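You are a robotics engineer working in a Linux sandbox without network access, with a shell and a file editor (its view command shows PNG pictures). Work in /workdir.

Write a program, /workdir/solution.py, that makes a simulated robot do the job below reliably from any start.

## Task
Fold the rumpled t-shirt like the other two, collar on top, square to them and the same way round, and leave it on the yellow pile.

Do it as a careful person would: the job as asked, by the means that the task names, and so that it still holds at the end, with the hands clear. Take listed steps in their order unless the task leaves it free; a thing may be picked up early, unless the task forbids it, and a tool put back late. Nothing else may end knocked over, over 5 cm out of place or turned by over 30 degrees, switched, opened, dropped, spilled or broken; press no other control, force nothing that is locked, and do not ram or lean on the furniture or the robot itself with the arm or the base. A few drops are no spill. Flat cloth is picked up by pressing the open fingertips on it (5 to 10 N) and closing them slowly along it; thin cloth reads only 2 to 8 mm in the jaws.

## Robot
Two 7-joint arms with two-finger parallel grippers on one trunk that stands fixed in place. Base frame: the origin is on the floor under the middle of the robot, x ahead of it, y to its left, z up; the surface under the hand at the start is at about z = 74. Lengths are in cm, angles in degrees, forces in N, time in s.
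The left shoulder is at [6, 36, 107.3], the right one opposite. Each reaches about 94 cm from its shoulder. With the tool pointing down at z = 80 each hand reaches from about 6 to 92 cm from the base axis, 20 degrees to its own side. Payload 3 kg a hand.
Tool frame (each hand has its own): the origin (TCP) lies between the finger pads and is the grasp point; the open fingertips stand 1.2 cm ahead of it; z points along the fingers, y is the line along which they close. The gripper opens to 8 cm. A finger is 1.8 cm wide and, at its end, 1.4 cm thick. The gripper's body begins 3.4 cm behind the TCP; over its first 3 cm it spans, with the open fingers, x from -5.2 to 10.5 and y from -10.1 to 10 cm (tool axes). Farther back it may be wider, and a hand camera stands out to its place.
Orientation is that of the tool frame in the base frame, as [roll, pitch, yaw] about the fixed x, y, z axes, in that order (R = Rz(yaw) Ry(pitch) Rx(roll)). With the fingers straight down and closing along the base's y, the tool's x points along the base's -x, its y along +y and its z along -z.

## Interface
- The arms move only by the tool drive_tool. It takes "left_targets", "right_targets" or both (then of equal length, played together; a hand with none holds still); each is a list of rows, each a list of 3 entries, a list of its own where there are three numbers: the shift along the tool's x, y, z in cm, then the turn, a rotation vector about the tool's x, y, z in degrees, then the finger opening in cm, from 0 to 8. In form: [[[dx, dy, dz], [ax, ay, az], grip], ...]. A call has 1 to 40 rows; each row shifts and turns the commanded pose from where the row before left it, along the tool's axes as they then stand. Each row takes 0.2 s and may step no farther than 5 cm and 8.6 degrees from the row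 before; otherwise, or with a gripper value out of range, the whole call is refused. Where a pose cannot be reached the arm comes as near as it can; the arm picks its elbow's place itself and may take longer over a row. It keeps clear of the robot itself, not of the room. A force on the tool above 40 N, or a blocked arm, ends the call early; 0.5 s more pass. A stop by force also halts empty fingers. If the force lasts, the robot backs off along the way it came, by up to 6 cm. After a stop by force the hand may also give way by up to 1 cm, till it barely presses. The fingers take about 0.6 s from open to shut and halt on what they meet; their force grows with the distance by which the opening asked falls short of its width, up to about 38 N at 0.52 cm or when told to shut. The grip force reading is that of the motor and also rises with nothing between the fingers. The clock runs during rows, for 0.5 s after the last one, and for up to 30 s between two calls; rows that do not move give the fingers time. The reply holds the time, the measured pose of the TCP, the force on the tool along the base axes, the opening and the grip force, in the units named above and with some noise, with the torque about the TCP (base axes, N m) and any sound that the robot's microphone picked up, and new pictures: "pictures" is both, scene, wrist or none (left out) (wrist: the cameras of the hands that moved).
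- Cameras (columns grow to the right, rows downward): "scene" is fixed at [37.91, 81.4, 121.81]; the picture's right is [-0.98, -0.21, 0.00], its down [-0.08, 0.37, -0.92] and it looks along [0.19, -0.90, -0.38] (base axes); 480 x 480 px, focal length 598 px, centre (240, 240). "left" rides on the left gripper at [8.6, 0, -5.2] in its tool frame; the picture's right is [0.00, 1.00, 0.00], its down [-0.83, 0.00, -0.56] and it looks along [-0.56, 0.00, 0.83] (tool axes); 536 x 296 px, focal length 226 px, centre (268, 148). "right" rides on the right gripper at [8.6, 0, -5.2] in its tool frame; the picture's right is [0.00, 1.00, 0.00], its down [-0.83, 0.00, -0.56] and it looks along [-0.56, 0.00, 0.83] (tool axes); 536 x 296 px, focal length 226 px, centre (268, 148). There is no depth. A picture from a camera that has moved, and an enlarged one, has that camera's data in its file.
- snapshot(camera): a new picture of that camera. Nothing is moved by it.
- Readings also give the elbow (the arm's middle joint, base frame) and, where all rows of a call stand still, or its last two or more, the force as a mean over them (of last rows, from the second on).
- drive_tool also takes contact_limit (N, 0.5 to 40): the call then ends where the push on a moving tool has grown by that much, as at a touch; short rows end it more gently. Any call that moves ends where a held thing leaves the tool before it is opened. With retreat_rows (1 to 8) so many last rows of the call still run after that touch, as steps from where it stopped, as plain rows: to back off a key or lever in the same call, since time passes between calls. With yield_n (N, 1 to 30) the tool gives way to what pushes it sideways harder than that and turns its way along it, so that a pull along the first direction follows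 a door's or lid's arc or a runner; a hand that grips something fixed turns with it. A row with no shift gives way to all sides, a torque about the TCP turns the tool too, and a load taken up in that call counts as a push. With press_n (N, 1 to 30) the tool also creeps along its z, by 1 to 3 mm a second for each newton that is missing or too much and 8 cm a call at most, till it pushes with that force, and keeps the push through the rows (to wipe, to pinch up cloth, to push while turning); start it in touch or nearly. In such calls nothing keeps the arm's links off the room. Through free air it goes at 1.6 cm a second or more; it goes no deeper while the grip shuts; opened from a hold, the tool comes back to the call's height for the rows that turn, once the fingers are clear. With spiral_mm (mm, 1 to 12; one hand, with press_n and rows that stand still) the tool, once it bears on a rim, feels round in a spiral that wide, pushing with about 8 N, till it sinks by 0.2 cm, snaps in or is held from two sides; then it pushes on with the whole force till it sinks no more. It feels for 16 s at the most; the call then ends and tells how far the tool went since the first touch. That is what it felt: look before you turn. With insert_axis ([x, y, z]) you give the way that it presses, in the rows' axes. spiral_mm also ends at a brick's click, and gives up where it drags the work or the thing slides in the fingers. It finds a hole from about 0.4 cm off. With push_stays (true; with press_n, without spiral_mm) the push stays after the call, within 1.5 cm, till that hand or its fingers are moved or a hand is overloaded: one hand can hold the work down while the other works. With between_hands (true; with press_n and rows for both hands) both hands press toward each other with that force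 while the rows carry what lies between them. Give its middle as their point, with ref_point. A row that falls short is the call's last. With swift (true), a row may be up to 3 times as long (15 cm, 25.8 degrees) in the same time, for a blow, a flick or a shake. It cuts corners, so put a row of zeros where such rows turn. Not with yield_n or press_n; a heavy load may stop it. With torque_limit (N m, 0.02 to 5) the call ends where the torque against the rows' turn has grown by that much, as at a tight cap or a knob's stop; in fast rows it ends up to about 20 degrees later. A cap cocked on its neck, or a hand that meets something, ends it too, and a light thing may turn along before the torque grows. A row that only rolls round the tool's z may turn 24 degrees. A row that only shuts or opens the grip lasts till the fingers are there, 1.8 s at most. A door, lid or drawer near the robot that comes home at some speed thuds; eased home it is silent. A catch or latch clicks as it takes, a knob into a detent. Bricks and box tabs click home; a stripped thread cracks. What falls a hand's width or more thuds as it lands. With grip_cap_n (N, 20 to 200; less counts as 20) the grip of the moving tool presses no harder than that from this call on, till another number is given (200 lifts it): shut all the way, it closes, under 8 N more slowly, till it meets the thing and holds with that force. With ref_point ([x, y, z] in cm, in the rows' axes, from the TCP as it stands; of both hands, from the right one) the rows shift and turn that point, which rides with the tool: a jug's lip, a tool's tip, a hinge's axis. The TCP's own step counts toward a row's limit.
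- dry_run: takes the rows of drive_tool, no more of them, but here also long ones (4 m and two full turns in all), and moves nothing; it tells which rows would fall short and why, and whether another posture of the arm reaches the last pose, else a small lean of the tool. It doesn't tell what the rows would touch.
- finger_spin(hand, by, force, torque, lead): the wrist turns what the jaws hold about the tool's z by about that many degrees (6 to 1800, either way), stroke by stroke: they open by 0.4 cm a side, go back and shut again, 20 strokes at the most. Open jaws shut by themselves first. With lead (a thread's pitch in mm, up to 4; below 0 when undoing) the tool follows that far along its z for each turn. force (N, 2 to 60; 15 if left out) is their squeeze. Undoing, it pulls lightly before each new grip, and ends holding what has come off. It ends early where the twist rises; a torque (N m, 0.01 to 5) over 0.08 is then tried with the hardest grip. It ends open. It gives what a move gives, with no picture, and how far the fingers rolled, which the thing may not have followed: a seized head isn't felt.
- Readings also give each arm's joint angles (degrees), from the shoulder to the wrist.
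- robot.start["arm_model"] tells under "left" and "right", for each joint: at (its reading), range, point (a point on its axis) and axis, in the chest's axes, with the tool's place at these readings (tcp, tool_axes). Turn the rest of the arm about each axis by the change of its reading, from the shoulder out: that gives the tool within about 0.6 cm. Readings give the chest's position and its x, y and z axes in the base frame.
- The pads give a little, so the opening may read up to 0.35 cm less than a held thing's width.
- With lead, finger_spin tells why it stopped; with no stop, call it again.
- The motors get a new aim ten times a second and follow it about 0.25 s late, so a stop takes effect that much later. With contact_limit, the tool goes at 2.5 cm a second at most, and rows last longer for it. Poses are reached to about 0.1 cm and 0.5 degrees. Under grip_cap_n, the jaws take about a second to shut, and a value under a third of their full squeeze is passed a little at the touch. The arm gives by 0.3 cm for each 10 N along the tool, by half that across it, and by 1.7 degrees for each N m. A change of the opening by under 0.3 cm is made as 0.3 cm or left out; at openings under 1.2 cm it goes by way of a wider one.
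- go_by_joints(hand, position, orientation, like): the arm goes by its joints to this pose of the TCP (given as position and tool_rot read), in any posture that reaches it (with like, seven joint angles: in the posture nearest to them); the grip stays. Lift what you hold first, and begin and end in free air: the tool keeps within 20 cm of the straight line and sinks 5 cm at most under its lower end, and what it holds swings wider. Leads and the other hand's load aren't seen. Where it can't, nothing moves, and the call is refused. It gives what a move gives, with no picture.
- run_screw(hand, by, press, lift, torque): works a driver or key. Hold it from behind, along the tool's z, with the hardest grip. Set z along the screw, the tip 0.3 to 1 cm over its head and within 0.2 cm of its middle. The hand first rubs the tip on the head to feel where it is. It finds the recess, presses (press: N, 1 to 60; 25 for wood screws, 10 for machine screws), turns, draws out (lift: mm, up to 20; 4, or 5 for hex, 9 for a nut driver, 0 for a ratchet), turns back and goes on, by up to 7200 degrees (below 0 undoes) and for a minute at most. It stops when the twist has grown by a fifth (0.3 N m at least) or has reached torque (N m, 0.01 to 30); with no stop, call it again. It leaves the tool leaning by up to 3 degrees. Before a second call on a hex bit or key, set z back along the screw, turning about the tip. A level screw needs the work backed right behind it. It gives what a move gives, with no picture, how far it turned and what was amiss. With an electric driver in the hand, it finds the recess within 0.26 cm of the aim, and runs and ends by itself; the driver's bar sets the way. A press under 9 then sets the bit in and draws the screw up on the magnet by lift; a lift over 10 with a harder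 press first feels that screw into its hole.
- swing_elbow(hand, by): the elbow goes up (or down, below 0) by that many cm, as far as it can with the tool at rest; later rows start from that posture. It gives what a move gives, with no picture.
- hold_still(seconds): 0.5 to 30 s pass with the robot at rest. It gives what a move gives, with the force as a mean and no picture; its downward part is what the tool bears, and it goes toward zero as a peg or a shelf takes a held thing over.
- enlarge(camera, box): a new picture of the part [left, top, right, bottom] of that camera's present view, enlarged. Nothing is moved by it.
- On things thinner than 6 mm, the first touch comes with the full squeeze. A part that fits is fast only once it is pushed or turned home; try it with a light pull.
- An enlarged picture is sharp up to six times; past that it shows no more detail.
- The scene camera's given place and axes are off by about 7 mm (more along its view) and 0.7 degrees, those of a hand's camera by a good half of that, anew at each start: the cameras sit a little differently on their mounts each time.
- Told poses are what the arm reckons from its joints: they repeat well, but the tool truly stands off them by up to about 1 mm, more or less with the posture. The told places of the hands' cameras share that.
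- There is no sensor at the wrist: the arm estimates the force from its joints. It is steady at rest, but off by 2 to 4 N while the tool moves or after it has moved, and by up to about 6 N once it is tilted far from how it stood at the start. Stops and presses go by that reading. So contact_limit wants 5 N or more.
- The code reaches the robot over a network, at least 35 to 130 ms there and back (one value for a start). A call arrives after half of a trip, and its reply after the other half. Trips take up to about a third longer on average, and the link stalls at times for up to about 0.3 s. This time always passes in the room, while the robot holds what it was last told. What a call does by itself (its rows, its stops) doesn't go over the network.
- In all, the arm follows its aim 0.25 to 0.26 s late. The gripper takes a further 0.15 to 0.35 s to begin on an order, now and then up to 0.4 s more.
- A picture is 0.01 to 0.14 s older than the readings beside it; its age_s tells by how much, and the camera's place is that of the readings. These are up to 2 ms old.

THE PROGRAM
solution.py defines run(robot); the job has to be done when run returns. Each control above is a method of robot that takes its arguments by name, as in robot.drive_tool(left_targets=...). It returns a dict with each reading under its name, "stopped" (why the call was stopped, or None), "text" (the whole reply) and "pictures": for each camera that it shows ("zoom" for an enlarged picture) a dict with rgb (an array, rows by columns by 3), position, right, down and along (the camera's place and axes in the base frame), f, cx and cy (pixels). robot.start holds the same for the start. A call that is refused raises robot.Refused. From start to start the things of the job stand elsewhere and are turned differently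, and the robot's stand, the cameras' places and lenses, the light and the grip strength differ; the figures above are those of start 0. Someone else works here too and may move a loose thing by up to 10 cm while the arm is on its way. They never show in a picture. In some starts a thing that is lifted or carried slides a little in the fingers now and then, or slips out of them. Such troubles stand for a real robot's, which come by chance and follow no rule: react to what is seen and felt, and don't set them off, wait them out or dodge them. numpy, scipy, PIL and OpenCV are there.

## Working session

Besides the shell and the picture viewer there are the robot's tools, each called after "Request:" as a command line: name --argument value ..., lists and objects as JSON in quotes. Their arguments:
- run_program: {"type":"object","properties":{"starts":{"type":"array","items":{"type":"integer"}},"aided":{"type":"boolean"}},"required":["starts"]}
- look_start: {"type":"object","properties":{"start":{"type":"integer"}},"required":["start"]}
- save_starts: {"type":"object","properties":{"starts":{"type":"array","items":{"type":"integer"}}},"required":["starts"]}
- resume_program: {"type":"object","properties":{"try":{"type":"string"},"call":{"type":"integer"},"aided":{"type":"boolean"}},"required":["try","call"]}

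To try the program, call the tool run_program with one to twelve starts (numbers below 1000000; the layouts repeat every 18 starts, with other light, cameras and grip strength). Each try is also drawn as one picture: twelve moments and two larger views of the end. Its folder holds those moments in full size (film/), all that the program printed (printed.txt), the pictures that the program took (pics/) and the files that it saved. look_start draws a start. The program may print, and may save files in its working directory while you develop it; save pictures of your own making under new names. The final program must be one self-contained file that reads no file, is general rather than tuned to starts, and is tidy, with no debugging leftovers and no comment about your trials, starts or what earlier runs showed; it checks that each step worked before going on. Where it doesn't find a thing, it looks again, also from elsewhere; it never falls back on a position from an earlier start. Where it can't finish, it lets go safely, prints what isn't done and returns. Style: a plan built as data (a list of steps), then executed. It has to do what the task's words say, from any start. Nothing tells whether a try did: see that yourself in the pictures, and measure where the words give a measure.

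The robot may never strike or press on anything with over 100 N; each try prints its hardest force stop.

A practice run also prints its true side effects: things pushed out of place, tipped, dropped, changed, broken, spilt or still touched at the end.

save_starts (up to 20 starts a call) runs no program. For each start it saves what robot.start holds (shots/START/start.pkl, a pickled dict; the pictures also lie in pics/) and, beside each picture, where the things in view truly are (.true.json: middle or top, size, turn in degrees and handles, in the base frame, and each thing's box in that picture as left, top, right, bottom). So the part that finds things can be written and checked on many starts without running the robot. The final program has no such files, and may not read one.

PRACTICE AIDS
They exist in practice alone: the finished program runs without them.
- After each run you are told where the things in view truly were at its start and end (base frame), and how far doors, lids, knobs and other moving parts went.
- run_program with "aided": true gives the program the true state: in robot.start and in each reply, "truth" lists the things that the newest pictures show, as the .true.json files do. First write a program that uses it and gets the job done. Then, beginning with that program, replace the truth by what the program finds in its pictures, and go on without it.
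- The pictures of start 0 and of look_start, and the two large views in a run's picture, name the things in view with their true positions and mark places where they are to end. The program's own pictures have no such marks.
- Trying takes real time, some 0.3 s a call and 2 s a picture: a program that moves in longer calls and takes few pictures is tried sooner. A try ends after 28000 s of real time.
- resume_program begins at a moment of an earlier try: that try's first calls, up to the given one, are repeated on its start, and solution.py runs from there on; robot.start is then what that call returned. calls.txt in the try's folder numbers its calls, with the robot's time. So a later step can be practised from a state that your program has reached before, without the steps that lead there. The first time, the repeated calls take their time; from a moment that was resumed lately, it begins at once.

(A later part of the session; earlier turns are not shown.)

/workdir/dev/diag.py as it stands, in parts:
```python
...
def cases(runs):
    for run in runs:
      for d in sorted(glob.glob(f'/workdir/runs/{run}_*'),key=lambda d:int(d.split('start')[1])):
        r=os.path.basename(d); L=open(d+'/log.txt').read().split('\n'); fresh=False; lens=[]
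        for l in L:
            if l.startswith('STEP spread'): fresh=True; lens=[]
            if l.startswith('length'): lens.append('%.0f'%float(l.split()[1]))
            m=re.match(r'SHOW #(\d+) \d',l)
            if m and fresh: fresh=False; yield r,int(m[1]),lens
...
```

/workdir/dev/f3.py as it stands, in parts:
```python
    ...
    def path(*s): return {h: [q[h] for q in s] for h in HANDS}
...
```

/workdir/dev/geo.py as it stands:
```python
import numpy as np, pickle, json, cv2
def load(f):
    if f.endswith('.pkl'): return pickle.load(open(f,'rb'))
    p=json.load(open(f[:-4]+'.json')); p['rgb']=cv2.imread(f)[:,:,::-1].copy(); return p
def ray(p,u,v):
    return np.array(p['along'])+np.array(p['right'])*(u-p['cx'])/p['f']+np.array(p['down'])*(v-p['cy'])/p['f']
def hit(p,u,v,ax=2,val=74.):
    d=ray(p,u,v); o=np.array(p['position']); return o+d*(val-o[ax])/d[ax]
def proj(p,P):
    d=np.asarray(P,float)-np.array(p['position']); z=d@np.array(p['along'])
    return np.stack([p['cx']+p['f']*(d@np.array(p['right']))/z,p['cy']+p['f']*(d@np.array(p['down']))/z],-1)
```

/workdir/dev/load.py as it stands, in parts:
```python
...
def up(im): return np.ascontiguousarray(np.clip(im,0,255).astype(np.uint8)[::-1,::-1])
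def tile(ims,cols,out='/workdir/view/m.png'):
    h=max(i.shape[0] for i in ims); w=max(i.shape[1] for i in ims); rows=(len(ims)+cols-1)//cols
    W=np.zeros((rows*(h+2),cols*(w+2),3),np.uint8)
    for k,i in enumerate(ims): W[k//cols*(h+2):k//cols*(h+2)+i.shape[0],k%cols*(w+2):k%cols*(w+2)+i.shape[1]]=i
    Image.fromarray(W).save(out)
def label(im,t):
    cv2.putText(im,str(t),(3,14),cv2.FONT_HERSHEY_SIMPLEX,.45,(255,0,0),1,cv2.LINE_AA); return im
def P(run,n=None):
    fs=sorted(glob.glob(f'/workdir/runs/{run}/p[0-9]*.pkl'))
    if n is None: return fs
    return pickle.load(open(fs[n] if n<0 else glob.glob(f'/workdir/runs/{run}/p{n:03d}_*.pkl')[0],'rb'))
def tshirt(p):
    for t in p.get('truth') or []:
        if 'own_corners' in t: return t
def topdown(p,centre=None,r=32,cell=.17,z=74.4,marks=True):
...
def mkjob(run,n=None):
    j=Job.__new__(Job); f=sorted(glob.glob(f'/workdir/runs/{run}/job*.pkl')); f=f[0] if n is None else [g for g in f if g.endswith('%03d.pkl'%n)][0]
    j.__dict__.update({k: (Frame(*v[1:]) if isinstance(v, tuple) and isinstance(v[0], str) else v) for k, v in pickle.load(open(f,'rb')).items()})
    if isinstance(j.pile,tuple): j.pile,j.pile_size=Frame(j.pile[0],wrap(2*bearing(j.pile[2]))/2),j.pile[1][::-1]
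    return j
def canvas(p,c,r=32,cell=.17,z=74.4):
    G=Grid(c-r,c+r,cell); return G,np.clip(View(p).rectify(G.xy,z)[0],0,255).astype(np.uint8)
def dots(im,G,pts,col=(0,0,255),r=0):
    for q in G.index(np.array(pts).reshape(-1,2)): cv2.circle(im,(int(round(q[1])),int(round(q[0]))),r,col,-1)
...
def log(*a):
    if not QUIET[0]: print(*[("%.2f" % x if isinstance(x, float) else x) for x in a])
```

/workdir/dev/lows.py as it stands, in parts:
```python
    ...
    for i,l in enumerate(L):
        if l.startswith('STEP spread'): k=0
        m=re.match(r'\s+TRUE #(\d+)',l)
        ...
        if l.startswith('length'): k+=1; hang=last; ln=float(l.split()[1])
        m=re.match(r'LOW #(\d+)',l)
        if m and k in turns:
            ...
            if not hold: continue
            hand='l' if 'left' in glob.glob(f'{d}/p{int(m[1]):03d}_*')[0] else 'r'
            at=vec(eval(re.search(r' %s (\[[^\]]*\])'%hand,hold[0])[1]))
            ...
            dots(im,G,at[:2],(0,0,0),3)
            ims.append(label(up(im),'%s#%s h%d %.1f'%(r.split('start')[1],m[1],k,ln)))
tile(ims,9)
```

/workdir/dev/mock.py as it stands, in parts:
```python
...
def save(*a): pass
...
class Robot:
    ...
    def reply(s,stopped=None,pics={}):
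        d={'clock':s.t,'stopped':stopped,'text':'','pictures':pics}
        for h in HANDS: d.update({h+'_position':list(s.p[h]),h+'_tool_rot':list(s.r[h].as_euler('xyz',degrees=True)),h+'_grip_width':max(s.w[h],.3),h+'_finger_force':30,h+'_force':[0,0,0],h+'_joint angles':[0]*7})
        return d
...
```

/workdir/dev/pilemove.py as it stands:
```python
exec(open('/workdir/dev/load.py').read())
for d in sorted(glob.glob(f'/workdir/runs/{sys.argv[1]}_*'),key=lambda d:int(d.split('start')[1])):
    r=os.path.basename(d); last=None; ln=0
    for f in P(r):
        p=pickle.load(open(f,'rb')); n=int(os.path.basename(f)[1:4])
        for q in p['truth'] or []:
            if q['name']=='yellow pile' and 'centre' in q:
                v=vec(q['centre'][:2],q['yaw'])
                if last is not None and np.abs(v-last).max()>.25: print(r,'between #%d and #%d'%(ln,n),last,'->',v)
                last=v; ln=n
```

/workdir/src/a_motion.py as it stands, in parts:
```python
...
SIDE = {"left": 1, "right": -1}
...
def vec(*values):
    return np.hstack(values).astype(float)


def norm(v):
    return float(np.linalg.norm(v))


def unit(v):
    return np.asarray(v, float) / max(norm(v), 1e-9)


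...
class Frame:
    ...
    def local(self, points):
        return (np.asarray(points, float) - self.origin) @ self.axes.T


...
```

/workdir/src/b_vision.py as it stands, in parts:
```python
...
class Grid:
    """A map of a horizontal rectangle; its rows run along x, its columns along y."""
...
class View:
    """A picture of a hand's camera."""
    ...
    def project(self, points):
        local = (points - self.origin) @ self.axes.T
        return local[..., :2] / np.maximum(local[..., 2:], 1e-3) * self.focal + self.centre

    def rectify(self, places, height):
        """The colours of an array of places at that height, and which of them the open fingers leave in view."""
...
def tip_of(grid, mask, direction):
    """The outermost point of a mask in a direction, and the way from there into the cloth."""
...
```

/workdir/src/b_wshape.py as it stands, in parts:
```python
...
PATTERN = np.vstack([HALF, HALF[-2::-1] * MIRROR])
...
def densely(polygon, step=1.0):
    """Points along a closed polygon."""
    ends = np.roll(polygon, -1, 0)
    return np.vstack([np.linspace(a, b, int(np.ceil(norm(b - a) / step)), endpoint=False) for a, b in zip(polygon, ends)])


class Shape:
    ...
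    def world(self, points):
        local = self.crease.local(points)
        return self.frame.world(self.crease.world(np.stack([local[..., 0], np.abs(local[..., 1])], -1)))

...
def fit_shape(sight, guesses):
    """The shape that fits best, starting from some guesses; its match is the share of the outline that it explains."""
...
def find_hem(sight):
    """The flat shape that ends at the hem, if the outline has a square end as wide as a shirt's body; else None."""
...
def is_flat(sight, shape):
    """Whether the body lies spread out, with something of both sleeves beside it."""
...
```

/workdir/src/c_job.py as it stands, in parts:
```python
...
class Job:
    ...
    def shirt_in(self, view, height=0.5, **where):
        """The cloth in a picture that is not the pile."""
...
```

View /workdir/view/m.png

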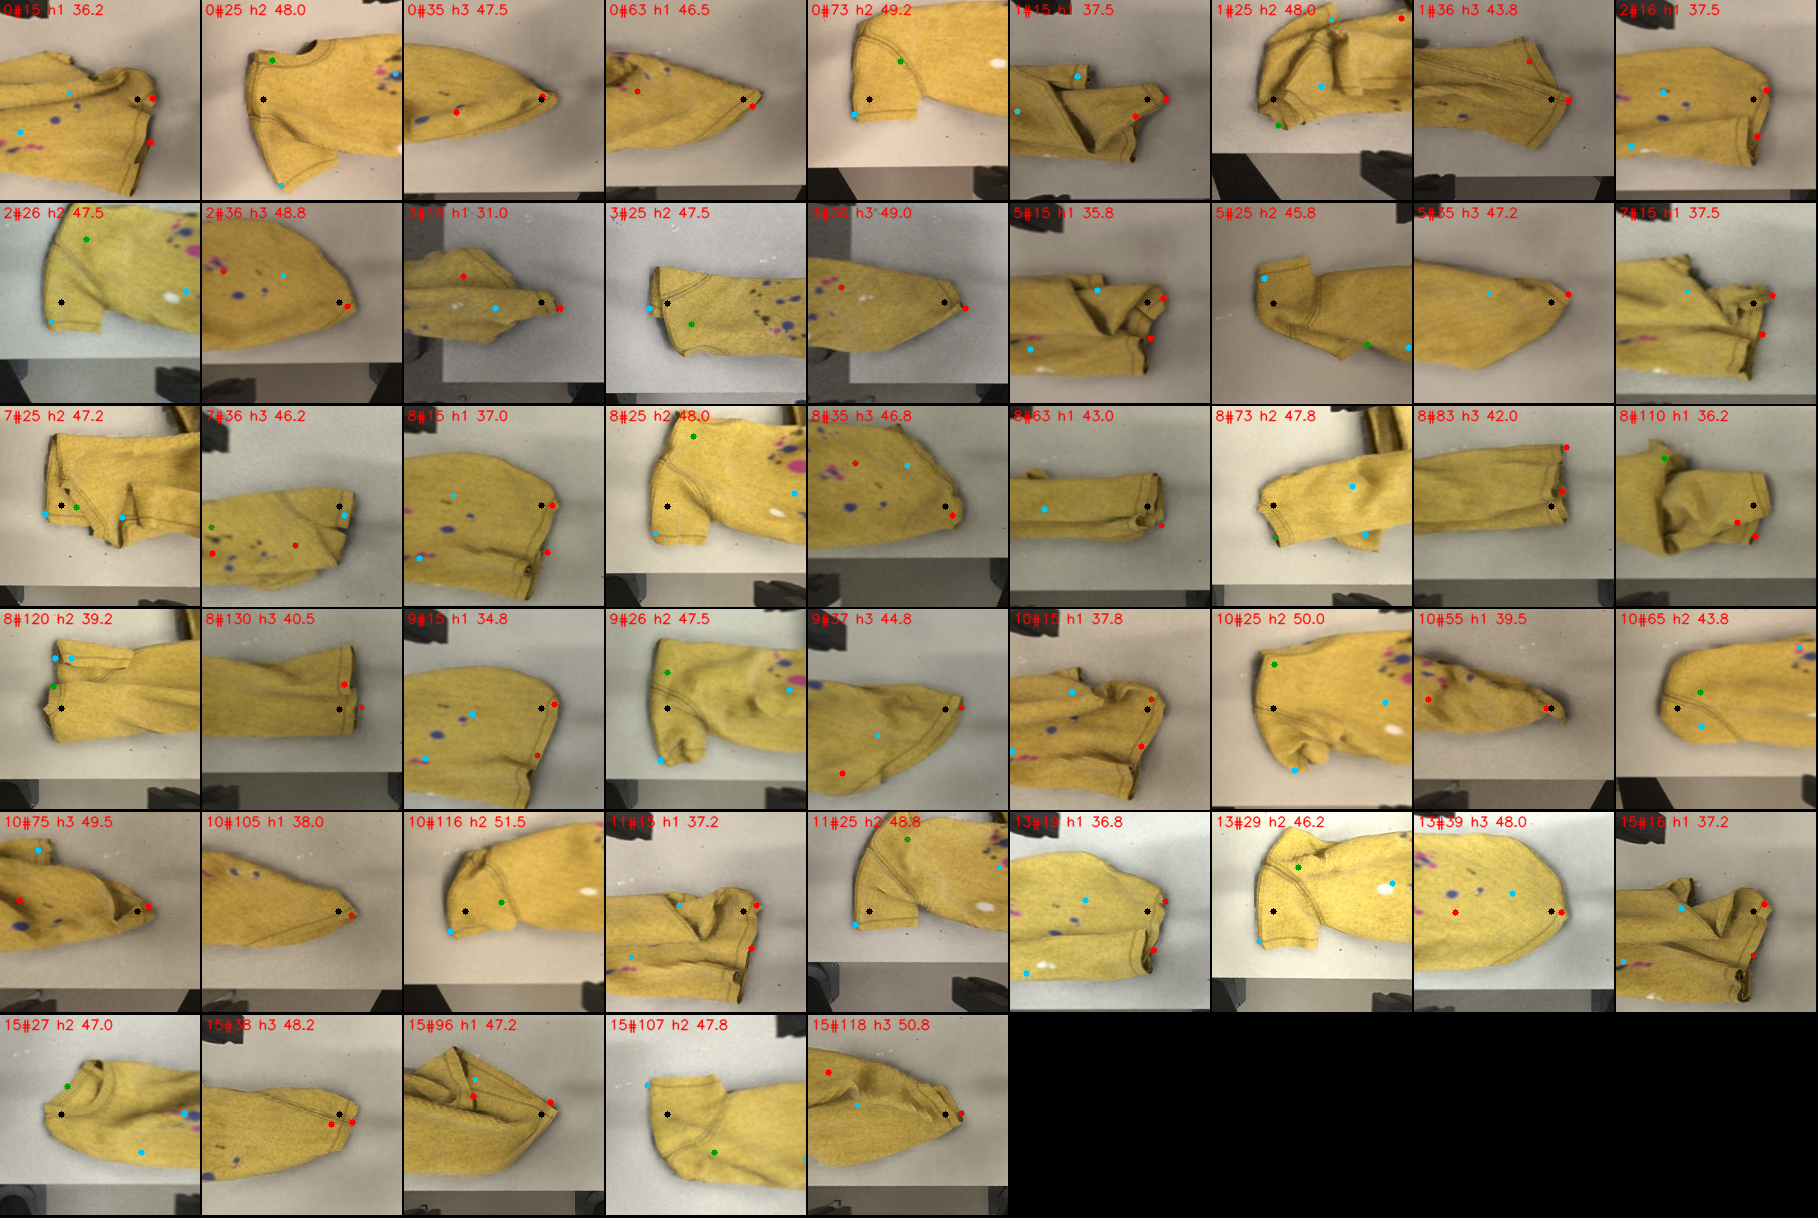

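```bash
cd /workdir && cat > dev/scenes.py <<'E'
# scenes.py RUN : last scene picture of each start, cut round the shirt
exec(open('/workdir/dev/load.py').read()); ims=[]
for d in sorted(glob.glob(f'/workdir/runs/{sys.argv[1]}_*'),key=lambda d:int(d.split('start')[1])):
    r=os.path.basename(d)
    for l in open(d+'/log.txt'):
        m=re.match(r'PEEK #(\d+) (%s)'%(sys.argv[2] if sys.argv[2:] else 'end'),l)
        if m:
            p=P(r,int(m[1])); t=tshirt(p)
            if not t: continue
            v=View(p); c=v.project(vec(t['centre'])); s=v.focal/norm(vec(t['centre'])-v.origin)*20
            M=np.float32([[200/s,0,200-c[0]*200/s],[0,200/s,150-c[1]*200/s]])
            ims.append(label(cv2.warpAffine(p['rgb'],M,(400,300),flags=cv2.INTER_CUBIC),'%s#%s %s top %.1f'%(r[4:],m[1],m[2],t['top_z'])))
tile(ims,4)
E
python3 dev/scenes.py 032 'end|hang'; python3 - <<'E'
from PIL import Image
import glob
ims=[Image.open(f'/workdir/runs/032_start{s}/film.png').crop((180,720,480,980)).resize((600,520)) for s in (0,1,2,11)]
W=Image.new('RGB',(2400,520))
for i,im in enumerate(ims): W.paste(im,(600*i,0))
W.save('/workdir/view/n.png')
E
```

```text
(no output)
```

View /workdir/view/m.png

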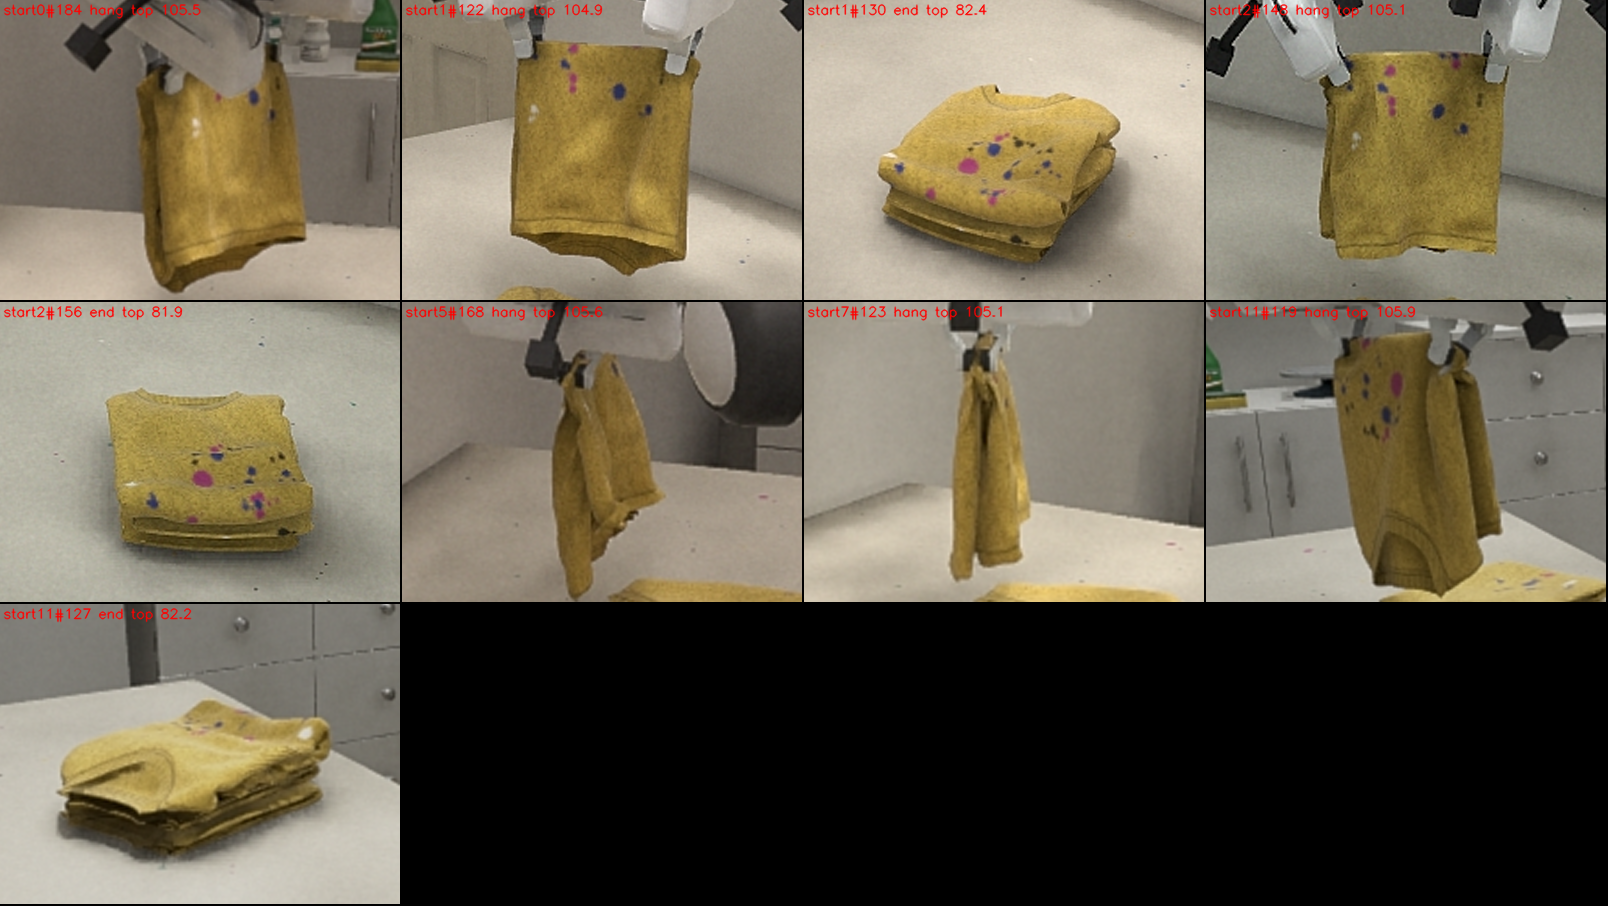

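```bash
cd /workdir && grep -H -E "left the tool|does not hold" runs/0{0[7-9],1,2,3}*/log.txt 2>/dev/null | sed -E 's/runs\///; s/\/log.txt//' | cut -c1-150 | head -60; grep -l dry_run dev/*.py old/*/*.py 2>/dev/null; python3 dev/pilemove.py 032
```

```text
007_start16:   !! #10 ['stopped in row 5 (left hand): the held thing left the tool; the commanded pose is now the measured one']
007_start16:<run_path>.Setback: a move did not arrive: stopped in row 5 (left hand): the held thing left the tool; the commanded pose is now the measu
007_start4:    raise Setback(f"the {hand} hand does not hold the shirt")
007_start4:<run_path>.Setback: the right hand does not hold the shirt
019_start0:    raise Setback(f"the {hand} hand does not hold the shirt")
019_start0:<run_path>.Setback: the right hand does not hold the shirt
027_start6:   !! #99 ['stopped in row 13 (left hand): the held thing left the tool; the commanded pose is now the measured one']
027_start6:SETBACK #99 Setback('a move did not arrive: stopped in row 13 (left hand): the held thing left the tool; the commanded pose is now the meas
028_start1:   !! #161 ['stopped in row 9 (left hand): the held thing left the tool; the commanded pose is now the measured one']
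028_start1:SETBACK #161 Setback('a move did not arrive: stopped in row 9 (left hand): the held thing left the tool; the commanded pose is now the meas
028_start1:SETBACK #175 Setback('the left hand does not hold the shirt')
028_start10:SETBACK #70 Setback('the left hand does not hold the shirt')
032_start3:SETBACK #82 Setback('the right hand does not hold the shirt')
032_start3:SETBACK #89 Setback('the right hand does not hold the shirt')
032_start5:   !! #170 ['stopped in row 4 (left hand): the held thing left the tool; the commanded pose is now the measured one']
032_start7:   !! #125 ['stopped in row 4 (left hand): the held thing left the tool; the commanded pose is now the measured one']
dev/e4.py
```

```bash
cd /workdir && cat > dev/lows2.py <<'E'
# lows2.py RUNS : corner choice on the laid-out views
exec(open('/workdir/dev/load.py').read()); QUIET[0]=1
def corner_of(sight, direction, R=7.5, lam=0.02):
    outline, points = sight.outline[::2], sight.points[::3]
    behind = (outline @ direction).max() - outline @ direction
    outline, behind = outline[behind < 7], behind[behind < 7]
    d = np.linalg.norm(outline[:, None] - points, axis=2)
    filled = [(d < r).sum(1) * 3 * sight.grid.cell ** 2 / (np.pi * r ** 2) for r in (3.5, R)]
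    tip = outline[np.argmin(np.mean(filled, 0) + lam * behind)]
    return tip, unit(points[np.linalg.norm(points - tip, axis=1) < 4.5].mean(0) - tip)
ims=[]; turns=[int(a) for a in sys.argv[1].split(',')]; lam=float(sys.argv[2])
for run in sys.argv[3:]:
  for d in sorted(glob.glob(f'/workdir/runs/{run}_*'),key=lambda d:int(d.split('start')[1])):
    r=os.path.basename(d); L=open(d+'/log.txt').read().split('\n'); k=0
    if not glob.glob(d+'/job*.pkl'): continue
    j=mkjob(r)
    for i,l in enumerate(L):
        if l.startswith('STEP spread'): k=0
        if l.startswith('length'): k+=1; ln=float(l.split()[1])
        m=re.match(r'LOW #(\d+)',l)
        if m and k in turns:
            p=P(r,int(m[1])); t=tshirt(p)
            hand='left' if 'left' in glob.glob(f'{d}/p{int(m[1]):03d}_*')[0] else 'right'; side=-SIDE[hand]
            spot=vec(p['state'][hand+'_position'][:2])+vec(0,8*side)
            s=j.shirt_in(View(p),around=spot+vec(0,6*side),radius=22)
            tip,inw=corner_of(s,vec(0,-side),lam=lam); old,oi=tip_of(s.grid,s.mask,vec(0,-side))
            G,im=canvas(p,old+vec(0,8*side),16,.16)
            for q,c in zip(t['own_corners']+[t['neck']],[(255,0,0),(255,0,0),(0,200,255),(0,200,255),(0,160,0)]): dots(im,G,q[:2],c,3)
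            dots(im,G,old+2.7*oi,(255,255,255),3); dots(im,G,tip+2.7*inw,(0,0,0),3)
            ims.append(label(up(im),'%s#%s h%d %.1f'%(r[1:].replace('_start','/'),m[1],k,ln)))
tile(ims,10)
E
python3 dev/lows2.py 2 0.015 027 028 032
```

```text
(no output)
```

View /workdir/view/m.png

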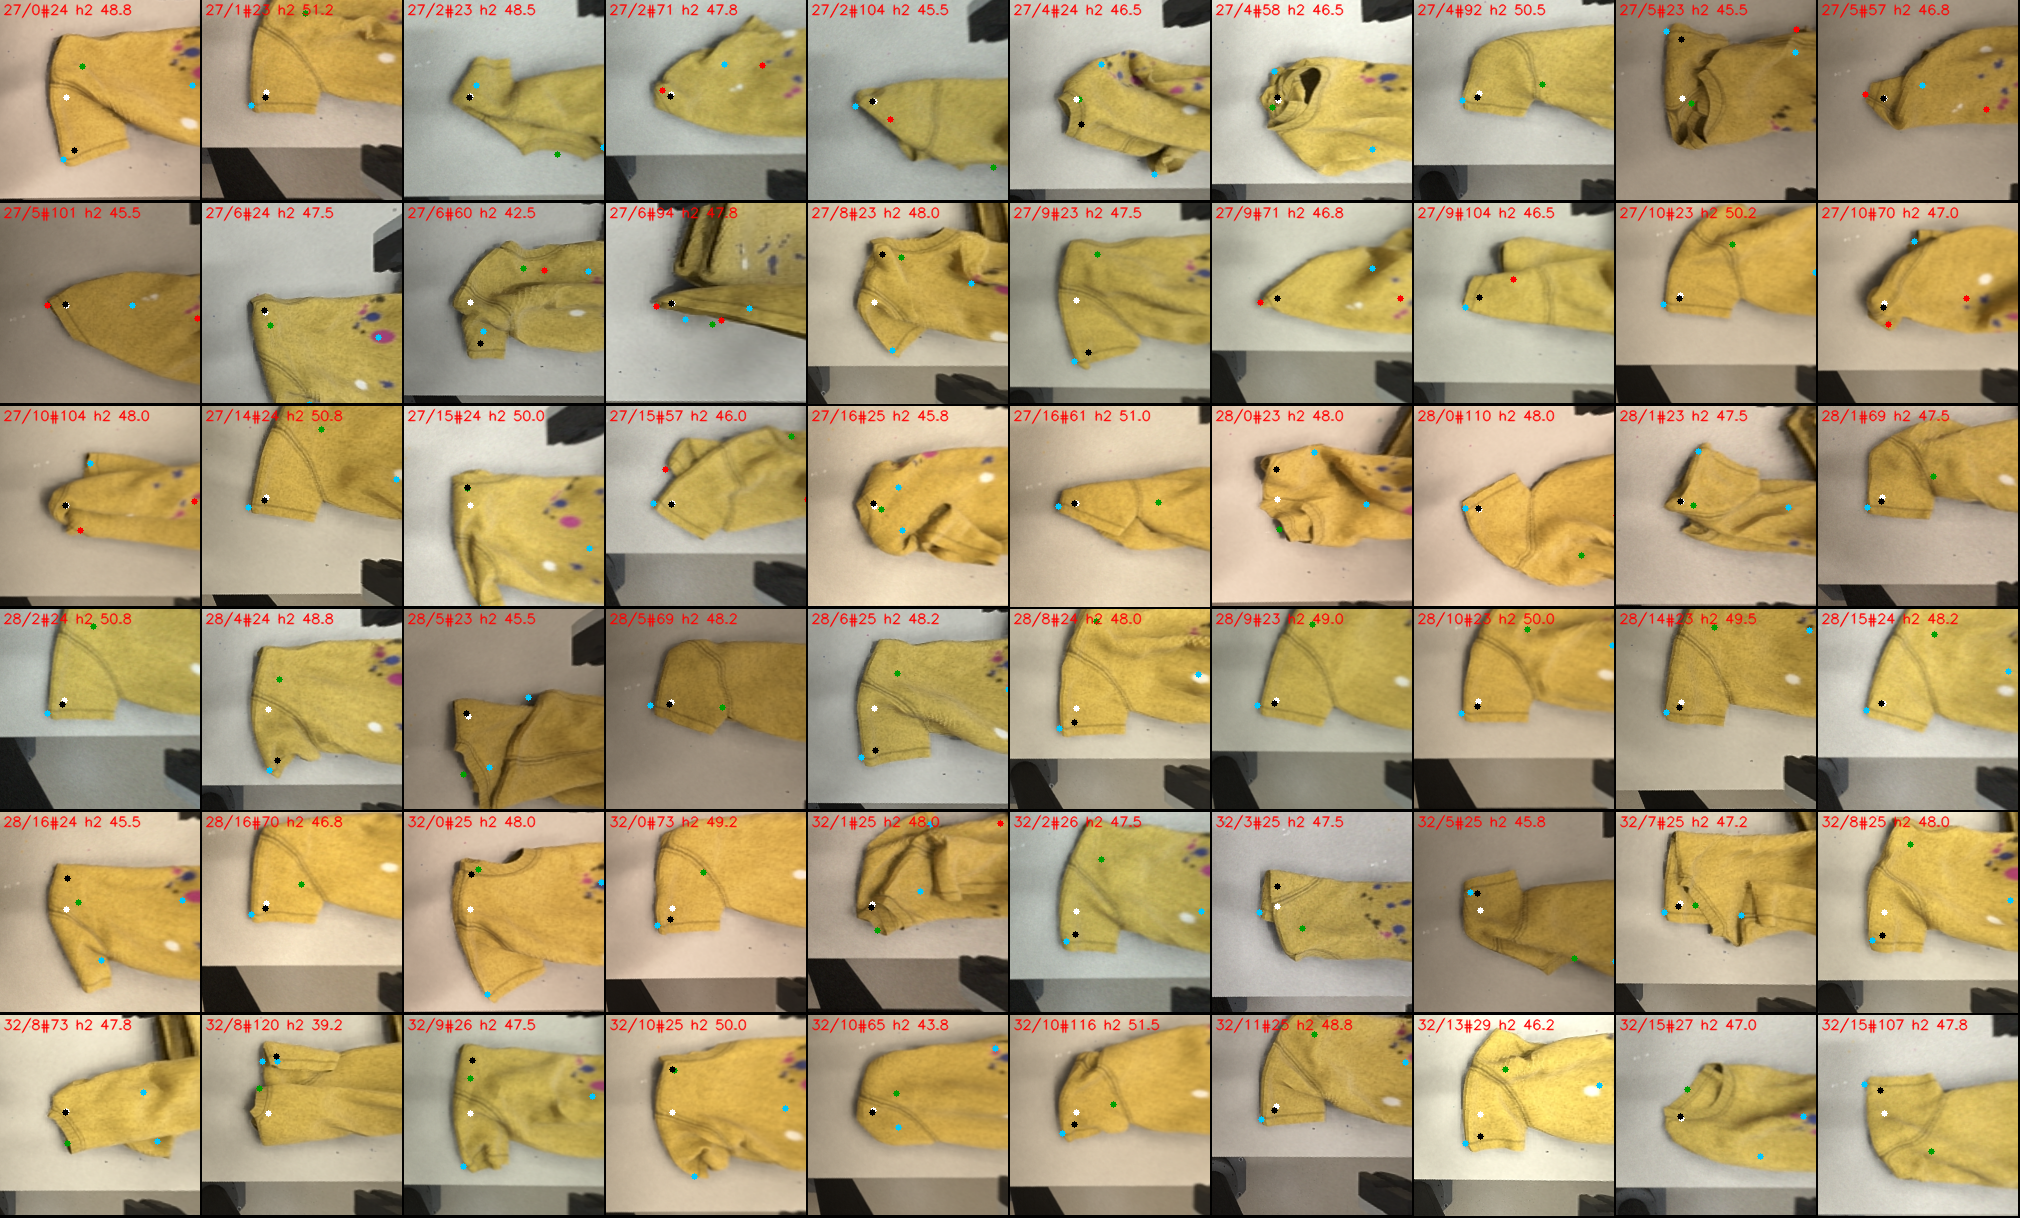

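```bash
cd /workdir && cat > dev/lows3.py <<'E'
exec(open('/workdir/dev/load.py').read()); QUIET[0]=1
cases=[]
for run in sys.argv[1:]:
  for d in sorted(glob.glob(f'/workdir/runs/{run}_*'),key=lambda d:int(d.split('start')[1])):
    r=os.path.basename(d); L=open(d+'/log.txt').read().split('\n'); k=0
    if not glob.glob(d+'/job*.pkl'): continue
    j=mkjob(r)
    for i,l in enumerate(L):
        if l.startswith('STEP spread'): k=0
        if l.startswith('length'): k+=1
        m=re.match(r'LOW #(\d+)',l)
        if m:
            p=P(r,int(m[1])); t=tshirt(p)
            hand='left' if 'left' in glob.glob(f'{d}/p{int(m[1]):03d}_*')[0] else 'right'; side=-SIDE[hand]
            spot=vec(p['state'][hand+'_position'][:2])+vec(0,8*side)
            s=j.shirt_in(View(p),around=spot+vec(0,6*side),radius=22); direction=vec(0,-side)
            outline, points = s.outline[::2], s.points[::3]
            behind = (outline @ direction).max() - outline @ direction
            outline, behind = outline[behind < 8], behind[behind < 8]
            dd = np.linalg.norm(outline[:, None] - points, axis=2)
            F={R:(dd < R).sum(1) * 3 * s.grid.cell ** 2 / (np.pi * R ** 2) for R in (2.5,3.5,5,7.5,10,12,14,17)}
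            good=np.linalg.norm(outline[:,None]-np.array(t['own_corners'])[:,:2],axis=2).min(1)<3.0
            cases.append((k,F,behind,good))
print([ (k,sum(c[0]==k for c in cases),sum(c[3].any() for c in cases if c[0]==k)) for k in (1,2,3)])
for Rs in [(3.5,7.5),(3.5,10),(3.5,12),(3.5,14),(3.5,17),(5,14),(10,),(12,),(14,),(3.5,12,12),(3.5,14,14),(2.5,7.5,14),(3.5,10,14,17)]:
    print(Rs,[(lam,[int(sum(c[3][np.argmin(np.mean([c[1][R] for R in Rs],0)+lam*c[2])] for c in cases if c[0]==k)) for k in (1,2,3)]) for lam in (0,.004,.008,.015,1)])
E
python3 dev/lows3.py 027 028 032
```

```text
[(1, 60, np.int64(58)), (2, 60, np.int64(52)), (3, 22, np.int64(21))]
(3.5, 7.5) [(0, [23, 40, 14]), (0.004, [25, 39, 14]), (0.008, [33, 36, 14]), (0.015, [37, 38, 14]), (1, [47, 29, 15])]
(3.5, 10) [(0, [24, 40, 13]), (0.004, [30, 38, 14]), (0.008, [34, 37, 14]), (0.015, [39, 38, 14]), (1, [47, 29, 15])]
(3.5, 12) [(0, [24, 40, 13]), (0.004, [30, 38, 14]), (0.008, [35, 37, 14]), (0.015, [39, 37, 14]), (1, [47, 29, 15])]
(3.5, 14) [(0, [25, 39, 14]), (0.004, [31, 38, 14]), (0.008, [35, 37, 14]), (0.015, [39, 37, 14]), (1, [47, 29, 15])]
(3.5, 17) [(0, [24, 40, 14]), (0.004, [34, 38, 14]), (0.008, [37, 37, 14]), (0.015, [45, 38, 14]), (1, [47, 28, 15])]
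(5, 14) [(0, [26, 40, 13]), (0.004, [32, 40, 14]), (0.008, [35, 37, 14]), (0.015, [42, 38, 14]), (1, [47, 29, 15])]
(10,) [(0, [31, 42, 14]), (0.004, [33, 40, 15]), (0.008, [38, 38, 15]), (0.015, [44, 39, 13]), (1, [46, 29, 15])]
(12,) [(0, [33, 41, 14]), (0.004, [35, 40, 15]), (0.008, [42, 38, 15]), (0.015, [46, 38, 14]), (1, [46, 29, 15])]
(14,) [(0, [34, 40, 14]), (0.004, [36, 38, 15]), (0.008, [45, 37, 15]), (0.015, [46, 37, 14]), (1, [47, 29, 15])]
(3.5, 12, 12) [(0, [29, 40, 13]), (0.004, [33, 40, 14]), (0.008, [35, 37, 14]), (0.015, [43, 37, 14]), (1, [47, 29, 15])]
(3.5, 14, 14) [(0, [31, 40, 14]), (0.004, [34, 39, 14]), (0.008, [36, 37, 14]), (0.015, [44, 37, 14]), (1, [47, 29, 15])]
(2.5, 7.5, 14) [(0, [26, 38, 14]), (0.004, [31, 38, 14]), (0.008, [35, 37, 14]), (0.015, [41, 38, 13]), (1, [47, 29, 15])]
(3.5, 10, 14, 17) [(0, [30, 40, 14]), (0.004, [34, 39, 14]), (0.008, [38, 37, 14]), (0.015, [45, 37, 13]), (1, [47, 29, 15])]
```

```bash
cd /workdir && cat > dev/t7.py <<'E'
exec(open('/workdir/dev/load.py').read()); QUIET[0]=1
def neck_offset(sight, frame):
    u, v = frame.local(sight.outline).T
    top = (u > 35) & (np.abs(v) < 13)
    best=[]
    for shift in np.arange(-4, 4.1, 0.1):
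        near = top & (np.abs(v - shift) < 10)
        if near.sum()<60: continue
        rest = u[near] - np.interp(np.abs(v[near] - shift), HALF[:3:-1, 1], HALF[:3:-1, 0])
        rest -= np.polyval(np.polyfit(v[near], rest, 1), v[near])
        best.append((np.abs(rest).mean(), shift, near.sum()))
    return min(best,default=(9,0,0))
ims=[]
for run in sys.argv[1:]:
  for d in sorted(glob.glob(f'/workdir/runs/{run}_*'),key=lambda d:int(d.split('start')[1])):
    r=os.path.basename(d); L=open(d+'/log.txt').read().split('\n')
    for i,l in enumerate(L):
        m=re.match(r'SHOW #(\d+) \d',l)
        if m and any(x.startswith('flat?') for x in L[i+1:i+8]):
            n=int(m[1]); j=mkjob(r,n); p=P(r,n); s=j.shirt_in(View(p)); hem=find_hem(s)
            if not hem: continue
            flat=fit_shape(s,[vec(hem.frame.origin,hem.frame.angle)]); F=flat.frame
            t=tshirt(p); nk=F.local(t['neck'][:2]); hm=F.local(np.array(t['own_corners'])[:2,:2]).mean(0); e=neck_offset(s,F)
            u,v=F.local(s.points).T
            print(r,n,'near',round(j.near),'neck',nk,'hem',hm,'est %.2f %.1f %d'%e,'ext',[round(float((v*k)[u>18].max()),1) for k in (1,-1)],'cuffs',F.local(np.array(t['own_corners'])[2:,:2])[:,1], is_flat(s,flat))
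            G,im=canvas(p,F.world((26,0)),26,.2); dots(im,G,F.world(densely(PATTERN,.7)),(0,0,255)); dots(im,G,t['neck'][:2],(0,160,0),2); dots(im,G,F.world((43,e[1])),(255,0,0),2)
            ims.append(label(up(im),'%s#%d'%(r[1:].replace('_start','/'),n)))
tile(ims,8)
E
python3 dev/t7.py 028 032
```

```text
028_start0 71 near 30 neck [40.5  0.9] hem [-0.2  0.1] est 0.33 -0.2 97 ext [17.3, 15.8] cuffs [ 13.2 -12.9] False
028_start0 87 near 30 neck [40.4  1.1] hem [-0.4 -0. ] est 0.40 -0.3 103 ext [18.0, 15.6] cuffs [ 14.  -12.8] False
028_start1 118 near 30 neck [42.2  0.5] hem [ 1.8 -0.5] est 0.36 1.0 101 ext [24.8, 18.6] cuffs [ 24.7 -12.8] True
028_start2 63 near 35 neck [42.4 -2. ] hem [0.7 0.2] est 0.53 0.0 93 ext [18.1, 19.6] cuffs [ 14.2 -18.6] False
028_start2 77 near 35 neck [42.4 -1.1] hem [0.3 0.5] est 9.00 0.0 0 ext [18.8, 21.8] cuffs [ 14.1 -21.1] True
028_start2 100 near 35 neck [ 1.2 -6.3] hem [37.5 15.8] est 0.66 -4.0 69 ext [24.8, 10.2] cuffs [-6.  14.4] False
028_start2 115 near 35 neck [ 2.1 -6.2] hem [38.  15.8] est 0.66 -3.9 68 ext [25.4, 10.5] cuffs [-7.1 13.6] False
028_start2 130 near 35 neck [ 2.  -5.3] hem [38.1 16. ] est 0.77 -4.0 65 ext [25.0, 9.4] cuffs [-4.9 13.3] False
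028_start4 63 near 39 neck [42.3 -0.1] hem [ 0.1 -0.1] est 9.00 0.0 0 ext [17.4, 20.1] cuffs [ 12.6 -15.9] False
028_start4 77 near 39 neck [41.4  0.1] hem [-0.8 -1.2] est 9.00 0.0 0 ext [17.5, 20.4] cuffs [ 12.1 -16.6] False
028_start4 103 near 39 neck [41.6  0.4] hem [-0.8 -0. ] est 9.00 0.0 0 ext [18.3, 20.9] cuffs [ 14.  -17.3] True
028_start6 65 near 30 neck [42.7  1. ] hem [ 1.2 -0.9] est 9.00 0.0 0 ext [25.1, 18.9] cuffs [ 24.4 -13.9] True
028_start8 75 near 40 neck [39.3 -2. ] hem [1.5 0.1] est 9.00 0.0 0 ext [18.9, 21.0] cuffs [ 15.3 -18.1] True
028_start9 62 near 40 neck [43.  -2.5] hem [ 1.8 -0.7] est 9.00 0.0 0 ext [18.7, 19.3] cuffs [ 14.7 -15.3] False
028_start9 76 near 40 neck [42.3 -2.2] hem [ 0.9 -1.3] est 9.00 0.0 0 ext [18.8, 19.1] cuffs [ 14.8 -15.4] True
028_start10 63 near 30 neck [43.1 -1.3] hem [1.4 1.1] est 0.52 2.7 89 ext [23.5, 16.5] cuffs [ 23.3 -13.5] False
028_start10 77 near 30 neck [42.2 -1.6] hem [0.4 0.8] est 0.52 1.2 101 ext [23.3, 17.1] cuffs [ 22.8 -14.1] False
028_start10 93 near 30 neck [42.4 -1.7] hem [-0.8 -0.5] est 9.00 0.0 0 ext [20.6, 24.7] cuffs [ 20.1 -24.1] True
028_start14 63 near 25 neck [42.  -3.4] hem [ 2.1 -0.7] est 0.42 4.0 71 ext [17.9, 18.1] cuffs [ 17.4 -17.3] False
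028_start14 78 near 25 neck [42.8 -3.1] hem [ 1.7 -0.7] est 0.23 4.0 60 ext [18.3, 17.5] cuffs [ 17.4 -17. ] False
028_start14 121 near 25 neck [43.2  0.1] hem [0.9 0.6] est 9.00 0.0 0 ext [20.3, 22.1] cuffs [ 18.1 -21. ] True
028_start15 60 near 46 neck [40.5 -1.2] hem [2.4 0.2] est 9.00 0.0 0 ext [19.3, 19.9] cuffs [ 16.4 -14.7] True
028_start16 119 near 30 neck [42.2 -1.6] hem [1.3 0.1] est 0.50 -0.5 100 ext [22.7, 24.9] cuffs [ 22.3 -23.7] True
032_start0 109 near 30 neck [40.9 -1.8] hem [ 1.2 -0.3] est 0.44 -3.8 79 ext [23.4, 18.4] cuffs [ 21.7 -17.2] False
032_start0 124 near 30 neck [41.2 -2.5] hem [1.  0.1] est 0.46 1.4 91 ext [22.1, 18.8] cuffs [ 20.5 -18.3] True
032_start1 59 near 30 neck [42.7 -0.2] hem [0.7 1. ] est 0.51 2.7 100 ext [18.5, 19.1] cuffs [ 16.1 -14.7] True
032_start2 73 near 35 neck [42.1 -1.3] hem [1.6 1.7] est 0.51 -0.1 101 ext [23.6, 21.3] cuffs [ 23.2 -16.8] False
032_start2 87 near 35 neck [42.1 -0.4] hem [0.6 0.3] est 9.00 0.0 0 ext [23.5, 20.2] cuffs [ 22.8 -16.6] True
032_start5 69 near 26 neck [43.5 -0.5] hem [ 2.5 -0.5] est 0.66 4.0 96 ext [23.3, 18.1] cuffs [ 22.5 -13.2] False
032_start5 83 near 26 neck [43. -3.] hem [ 1.6 -1.6] est 0.49 4.0 94 ext [18.0, 16.6] cuffs [ 15.2 -14.7] False
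032_start5 109 near 26 neck [42.4 -0.2] hem [ 0.7 -1.1] est 0.40 1.3 101 ext [19.5, 19.8] cuffs [ 15.8 -16.9] True
032_start7 61 near 35 neck [42.2  0.8] hem [ 1.8 -0.9] est 9.00 0.0 0 ext [24.5, 19.7] cuffs [ 24.1 -15.5] True
032_start9 76 near 40 neck [43.  -2.8] hem [ 0.6 -1.2] est 9.00 0.0 0 ext [17.6, 18.4] cuffs [ 12.6 -15.2] False
032_start9 102 near 40 neck [40.8 -2. ] hem [ 0.5 -0.6] est 9.00 0.0 0 ext [18.0, 19.3] cuffs [ 13.  -15.6] False
032_start9 116 near 40 neck [40.9 -1.2] hem [ 1. -1.] est 9.00 0.0 0 ext [18.2, 19.1] cuffs [ 13.2 -15.3] False
032_start11 59 near 45 neck [40.2 -0.7] hem [0.8 1.1] est 9.00 0.0 0 ext [19.5, 19.7] cuffs [ 16.2 -14.9] True
032_start13 75 near 40 neck [43.5 -2.1] hem [ 1.7 -1.2] est 9.00 0.0 0 ext [17.7, 19.4] cuffs [ 12.9 -15. ] False
032_start13 98 near 40 neck [42.9 -0.3] hem [ 2.5 -0.8] est 0.48 -1.8 100 ext [19.3, 20.0] cuffs [ 14.8 -15.8] True
032_start15 62 near 46 neck [42.2  0.4] hem [0.8 0.6] est 9.00 0.0 0 ext [14.0, 17.0] cuffs [  9.5 -10.6] False
032_start15 78 near 46 neck [40.   0.9] hem [-0.   0.8] est 9.00 0.0 0 ext [16.4, 15.7] cuffs [11.5 -8.7] False
```

View /workdir/view/m.png

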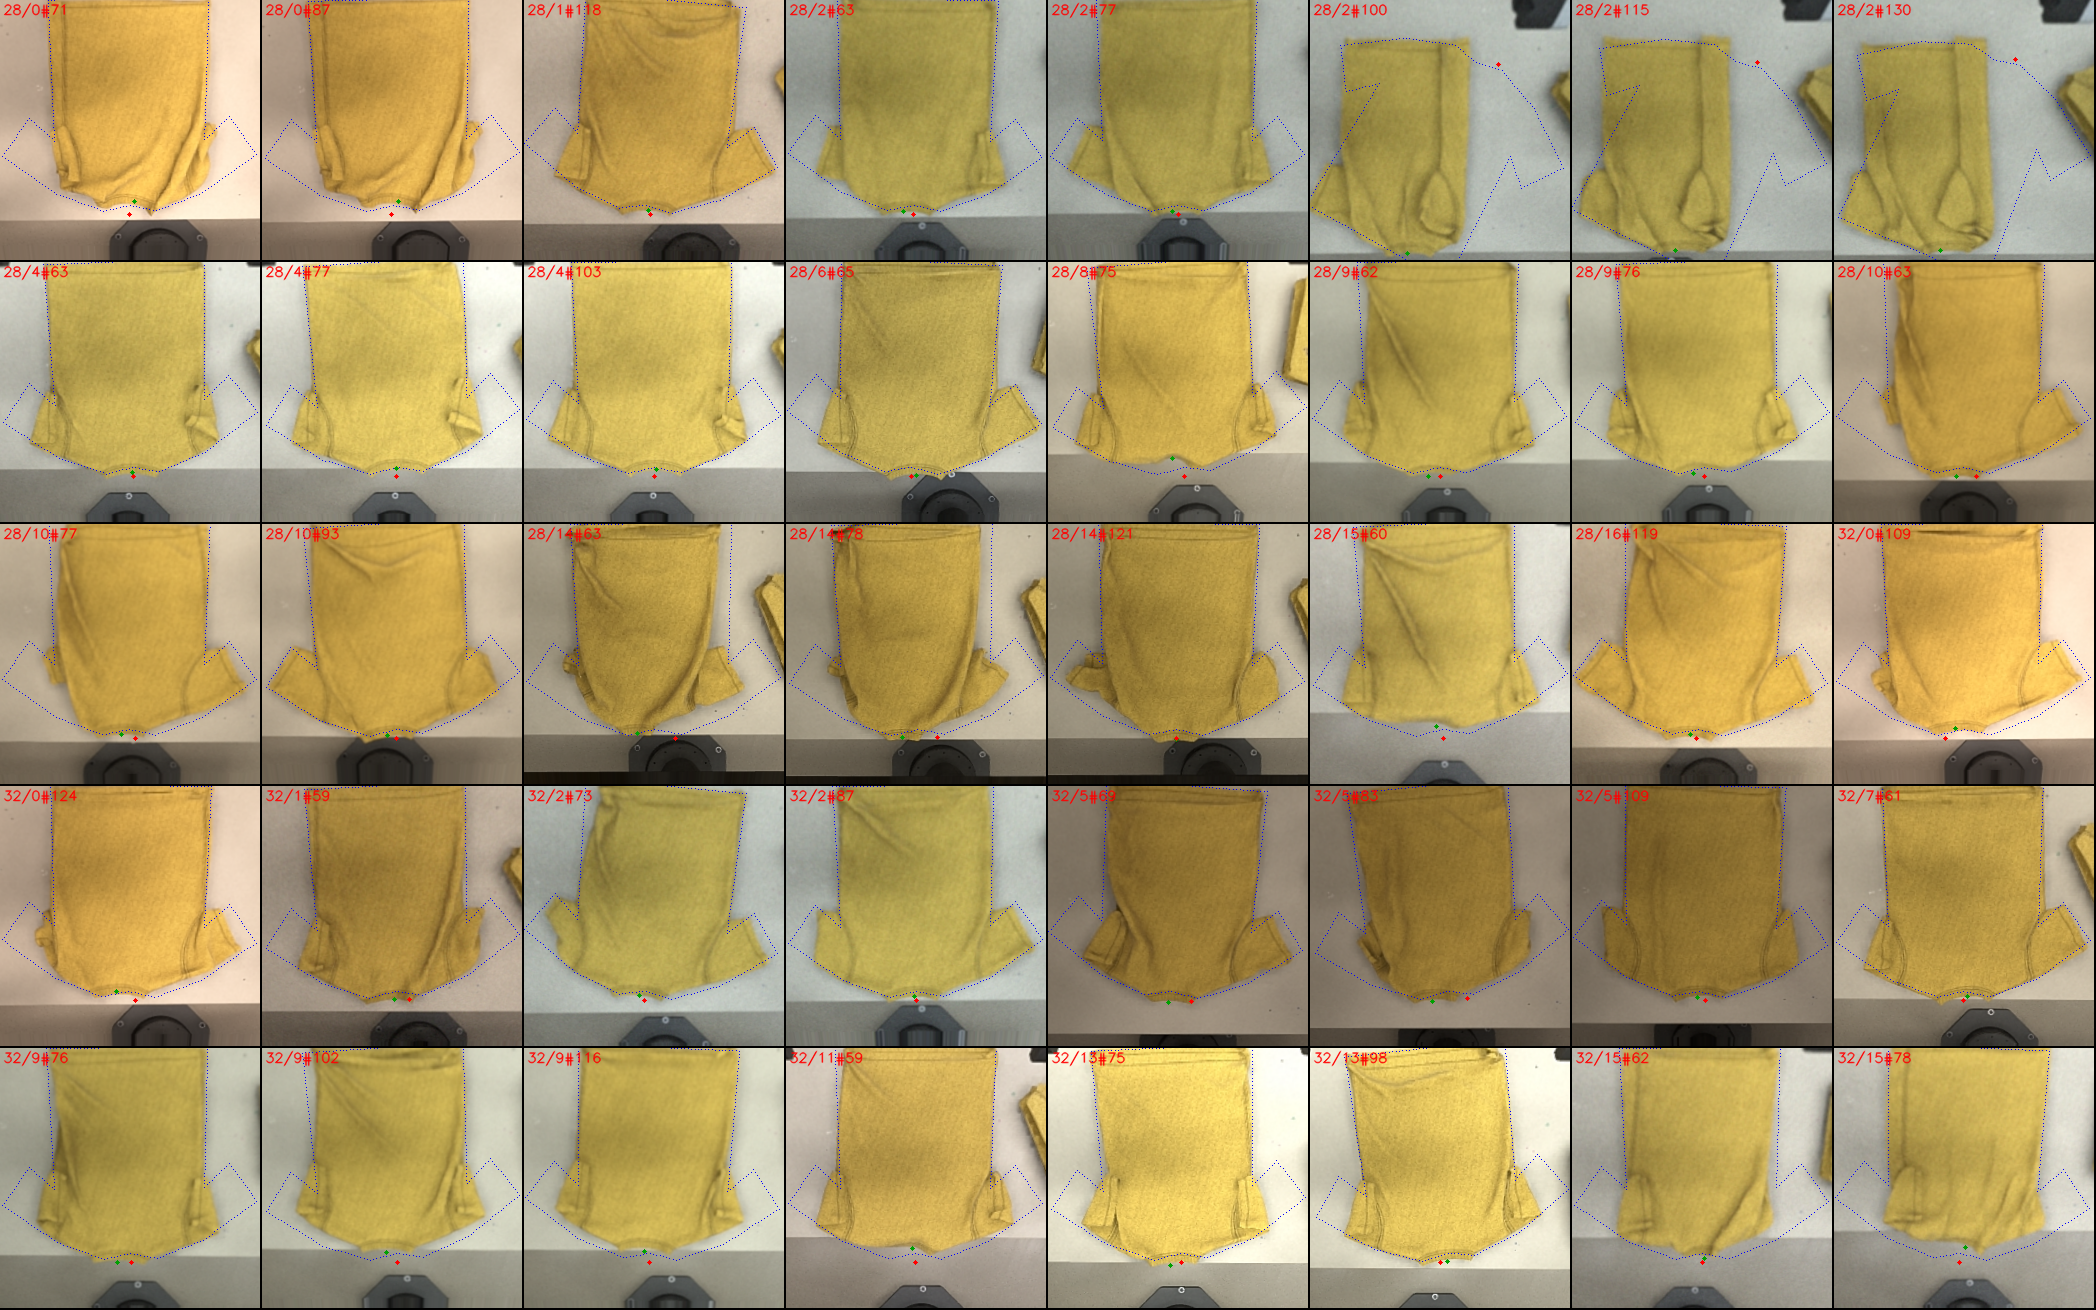

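```bash
cd /workdir && cat > dev/t8.py <<'E'
exec(open('/workdir/dev/load.py').read()); QUIET[0]=1
ims=[]; cases=[]
for run in sys.argv[1:]:
  for d in sorted(glob.glob(f'/workdir/runs/{run}_*'),key=lambda d:int(d.split('start')[1])):
    r=os.path.basename(d); L=open(d+'/log.txt').read().split('\n')
    for i,l in enumerate(L):
        m=re.match(r'SHOW #(\d+) \d',l)
        if m and any(x.startswith('flat?') for x in L[i+1:i+8]):
            n=int(m[1]); j=mkjob(r,n); p=P(r,n); s=j.shirt_in(View(p)); hem=find_hem(s)
            if not hem: continue
            flat=fit_shape(s,[vec(hem.frame.origin,hem.frame.angle)]); F=flat.frame
            t=tshirt(p); nk=F.local(t['neck'][:2])
            if nk[0]<35: continue
            cases.append((r,n,F.origin,F.angle,nk,j.near))
            g=Grid((31,nk[1]-15),(47,nk[1]+15),.1); rgb,_=View(p).rectify(F.world(g.xy),74.4)
            ims.append(label(np.ascontiguousarray(np.uint8(np.clip(rgb,0,255))),'%s#%d'%(r[1:].replace('_start','/'),n)))
tile(ims,6); pickle.dump(cases,open('/workdir/dev/flatcases.pkl','wb'))
E
python3 dev/t8.py 028 032
```

```text
(no output)
```

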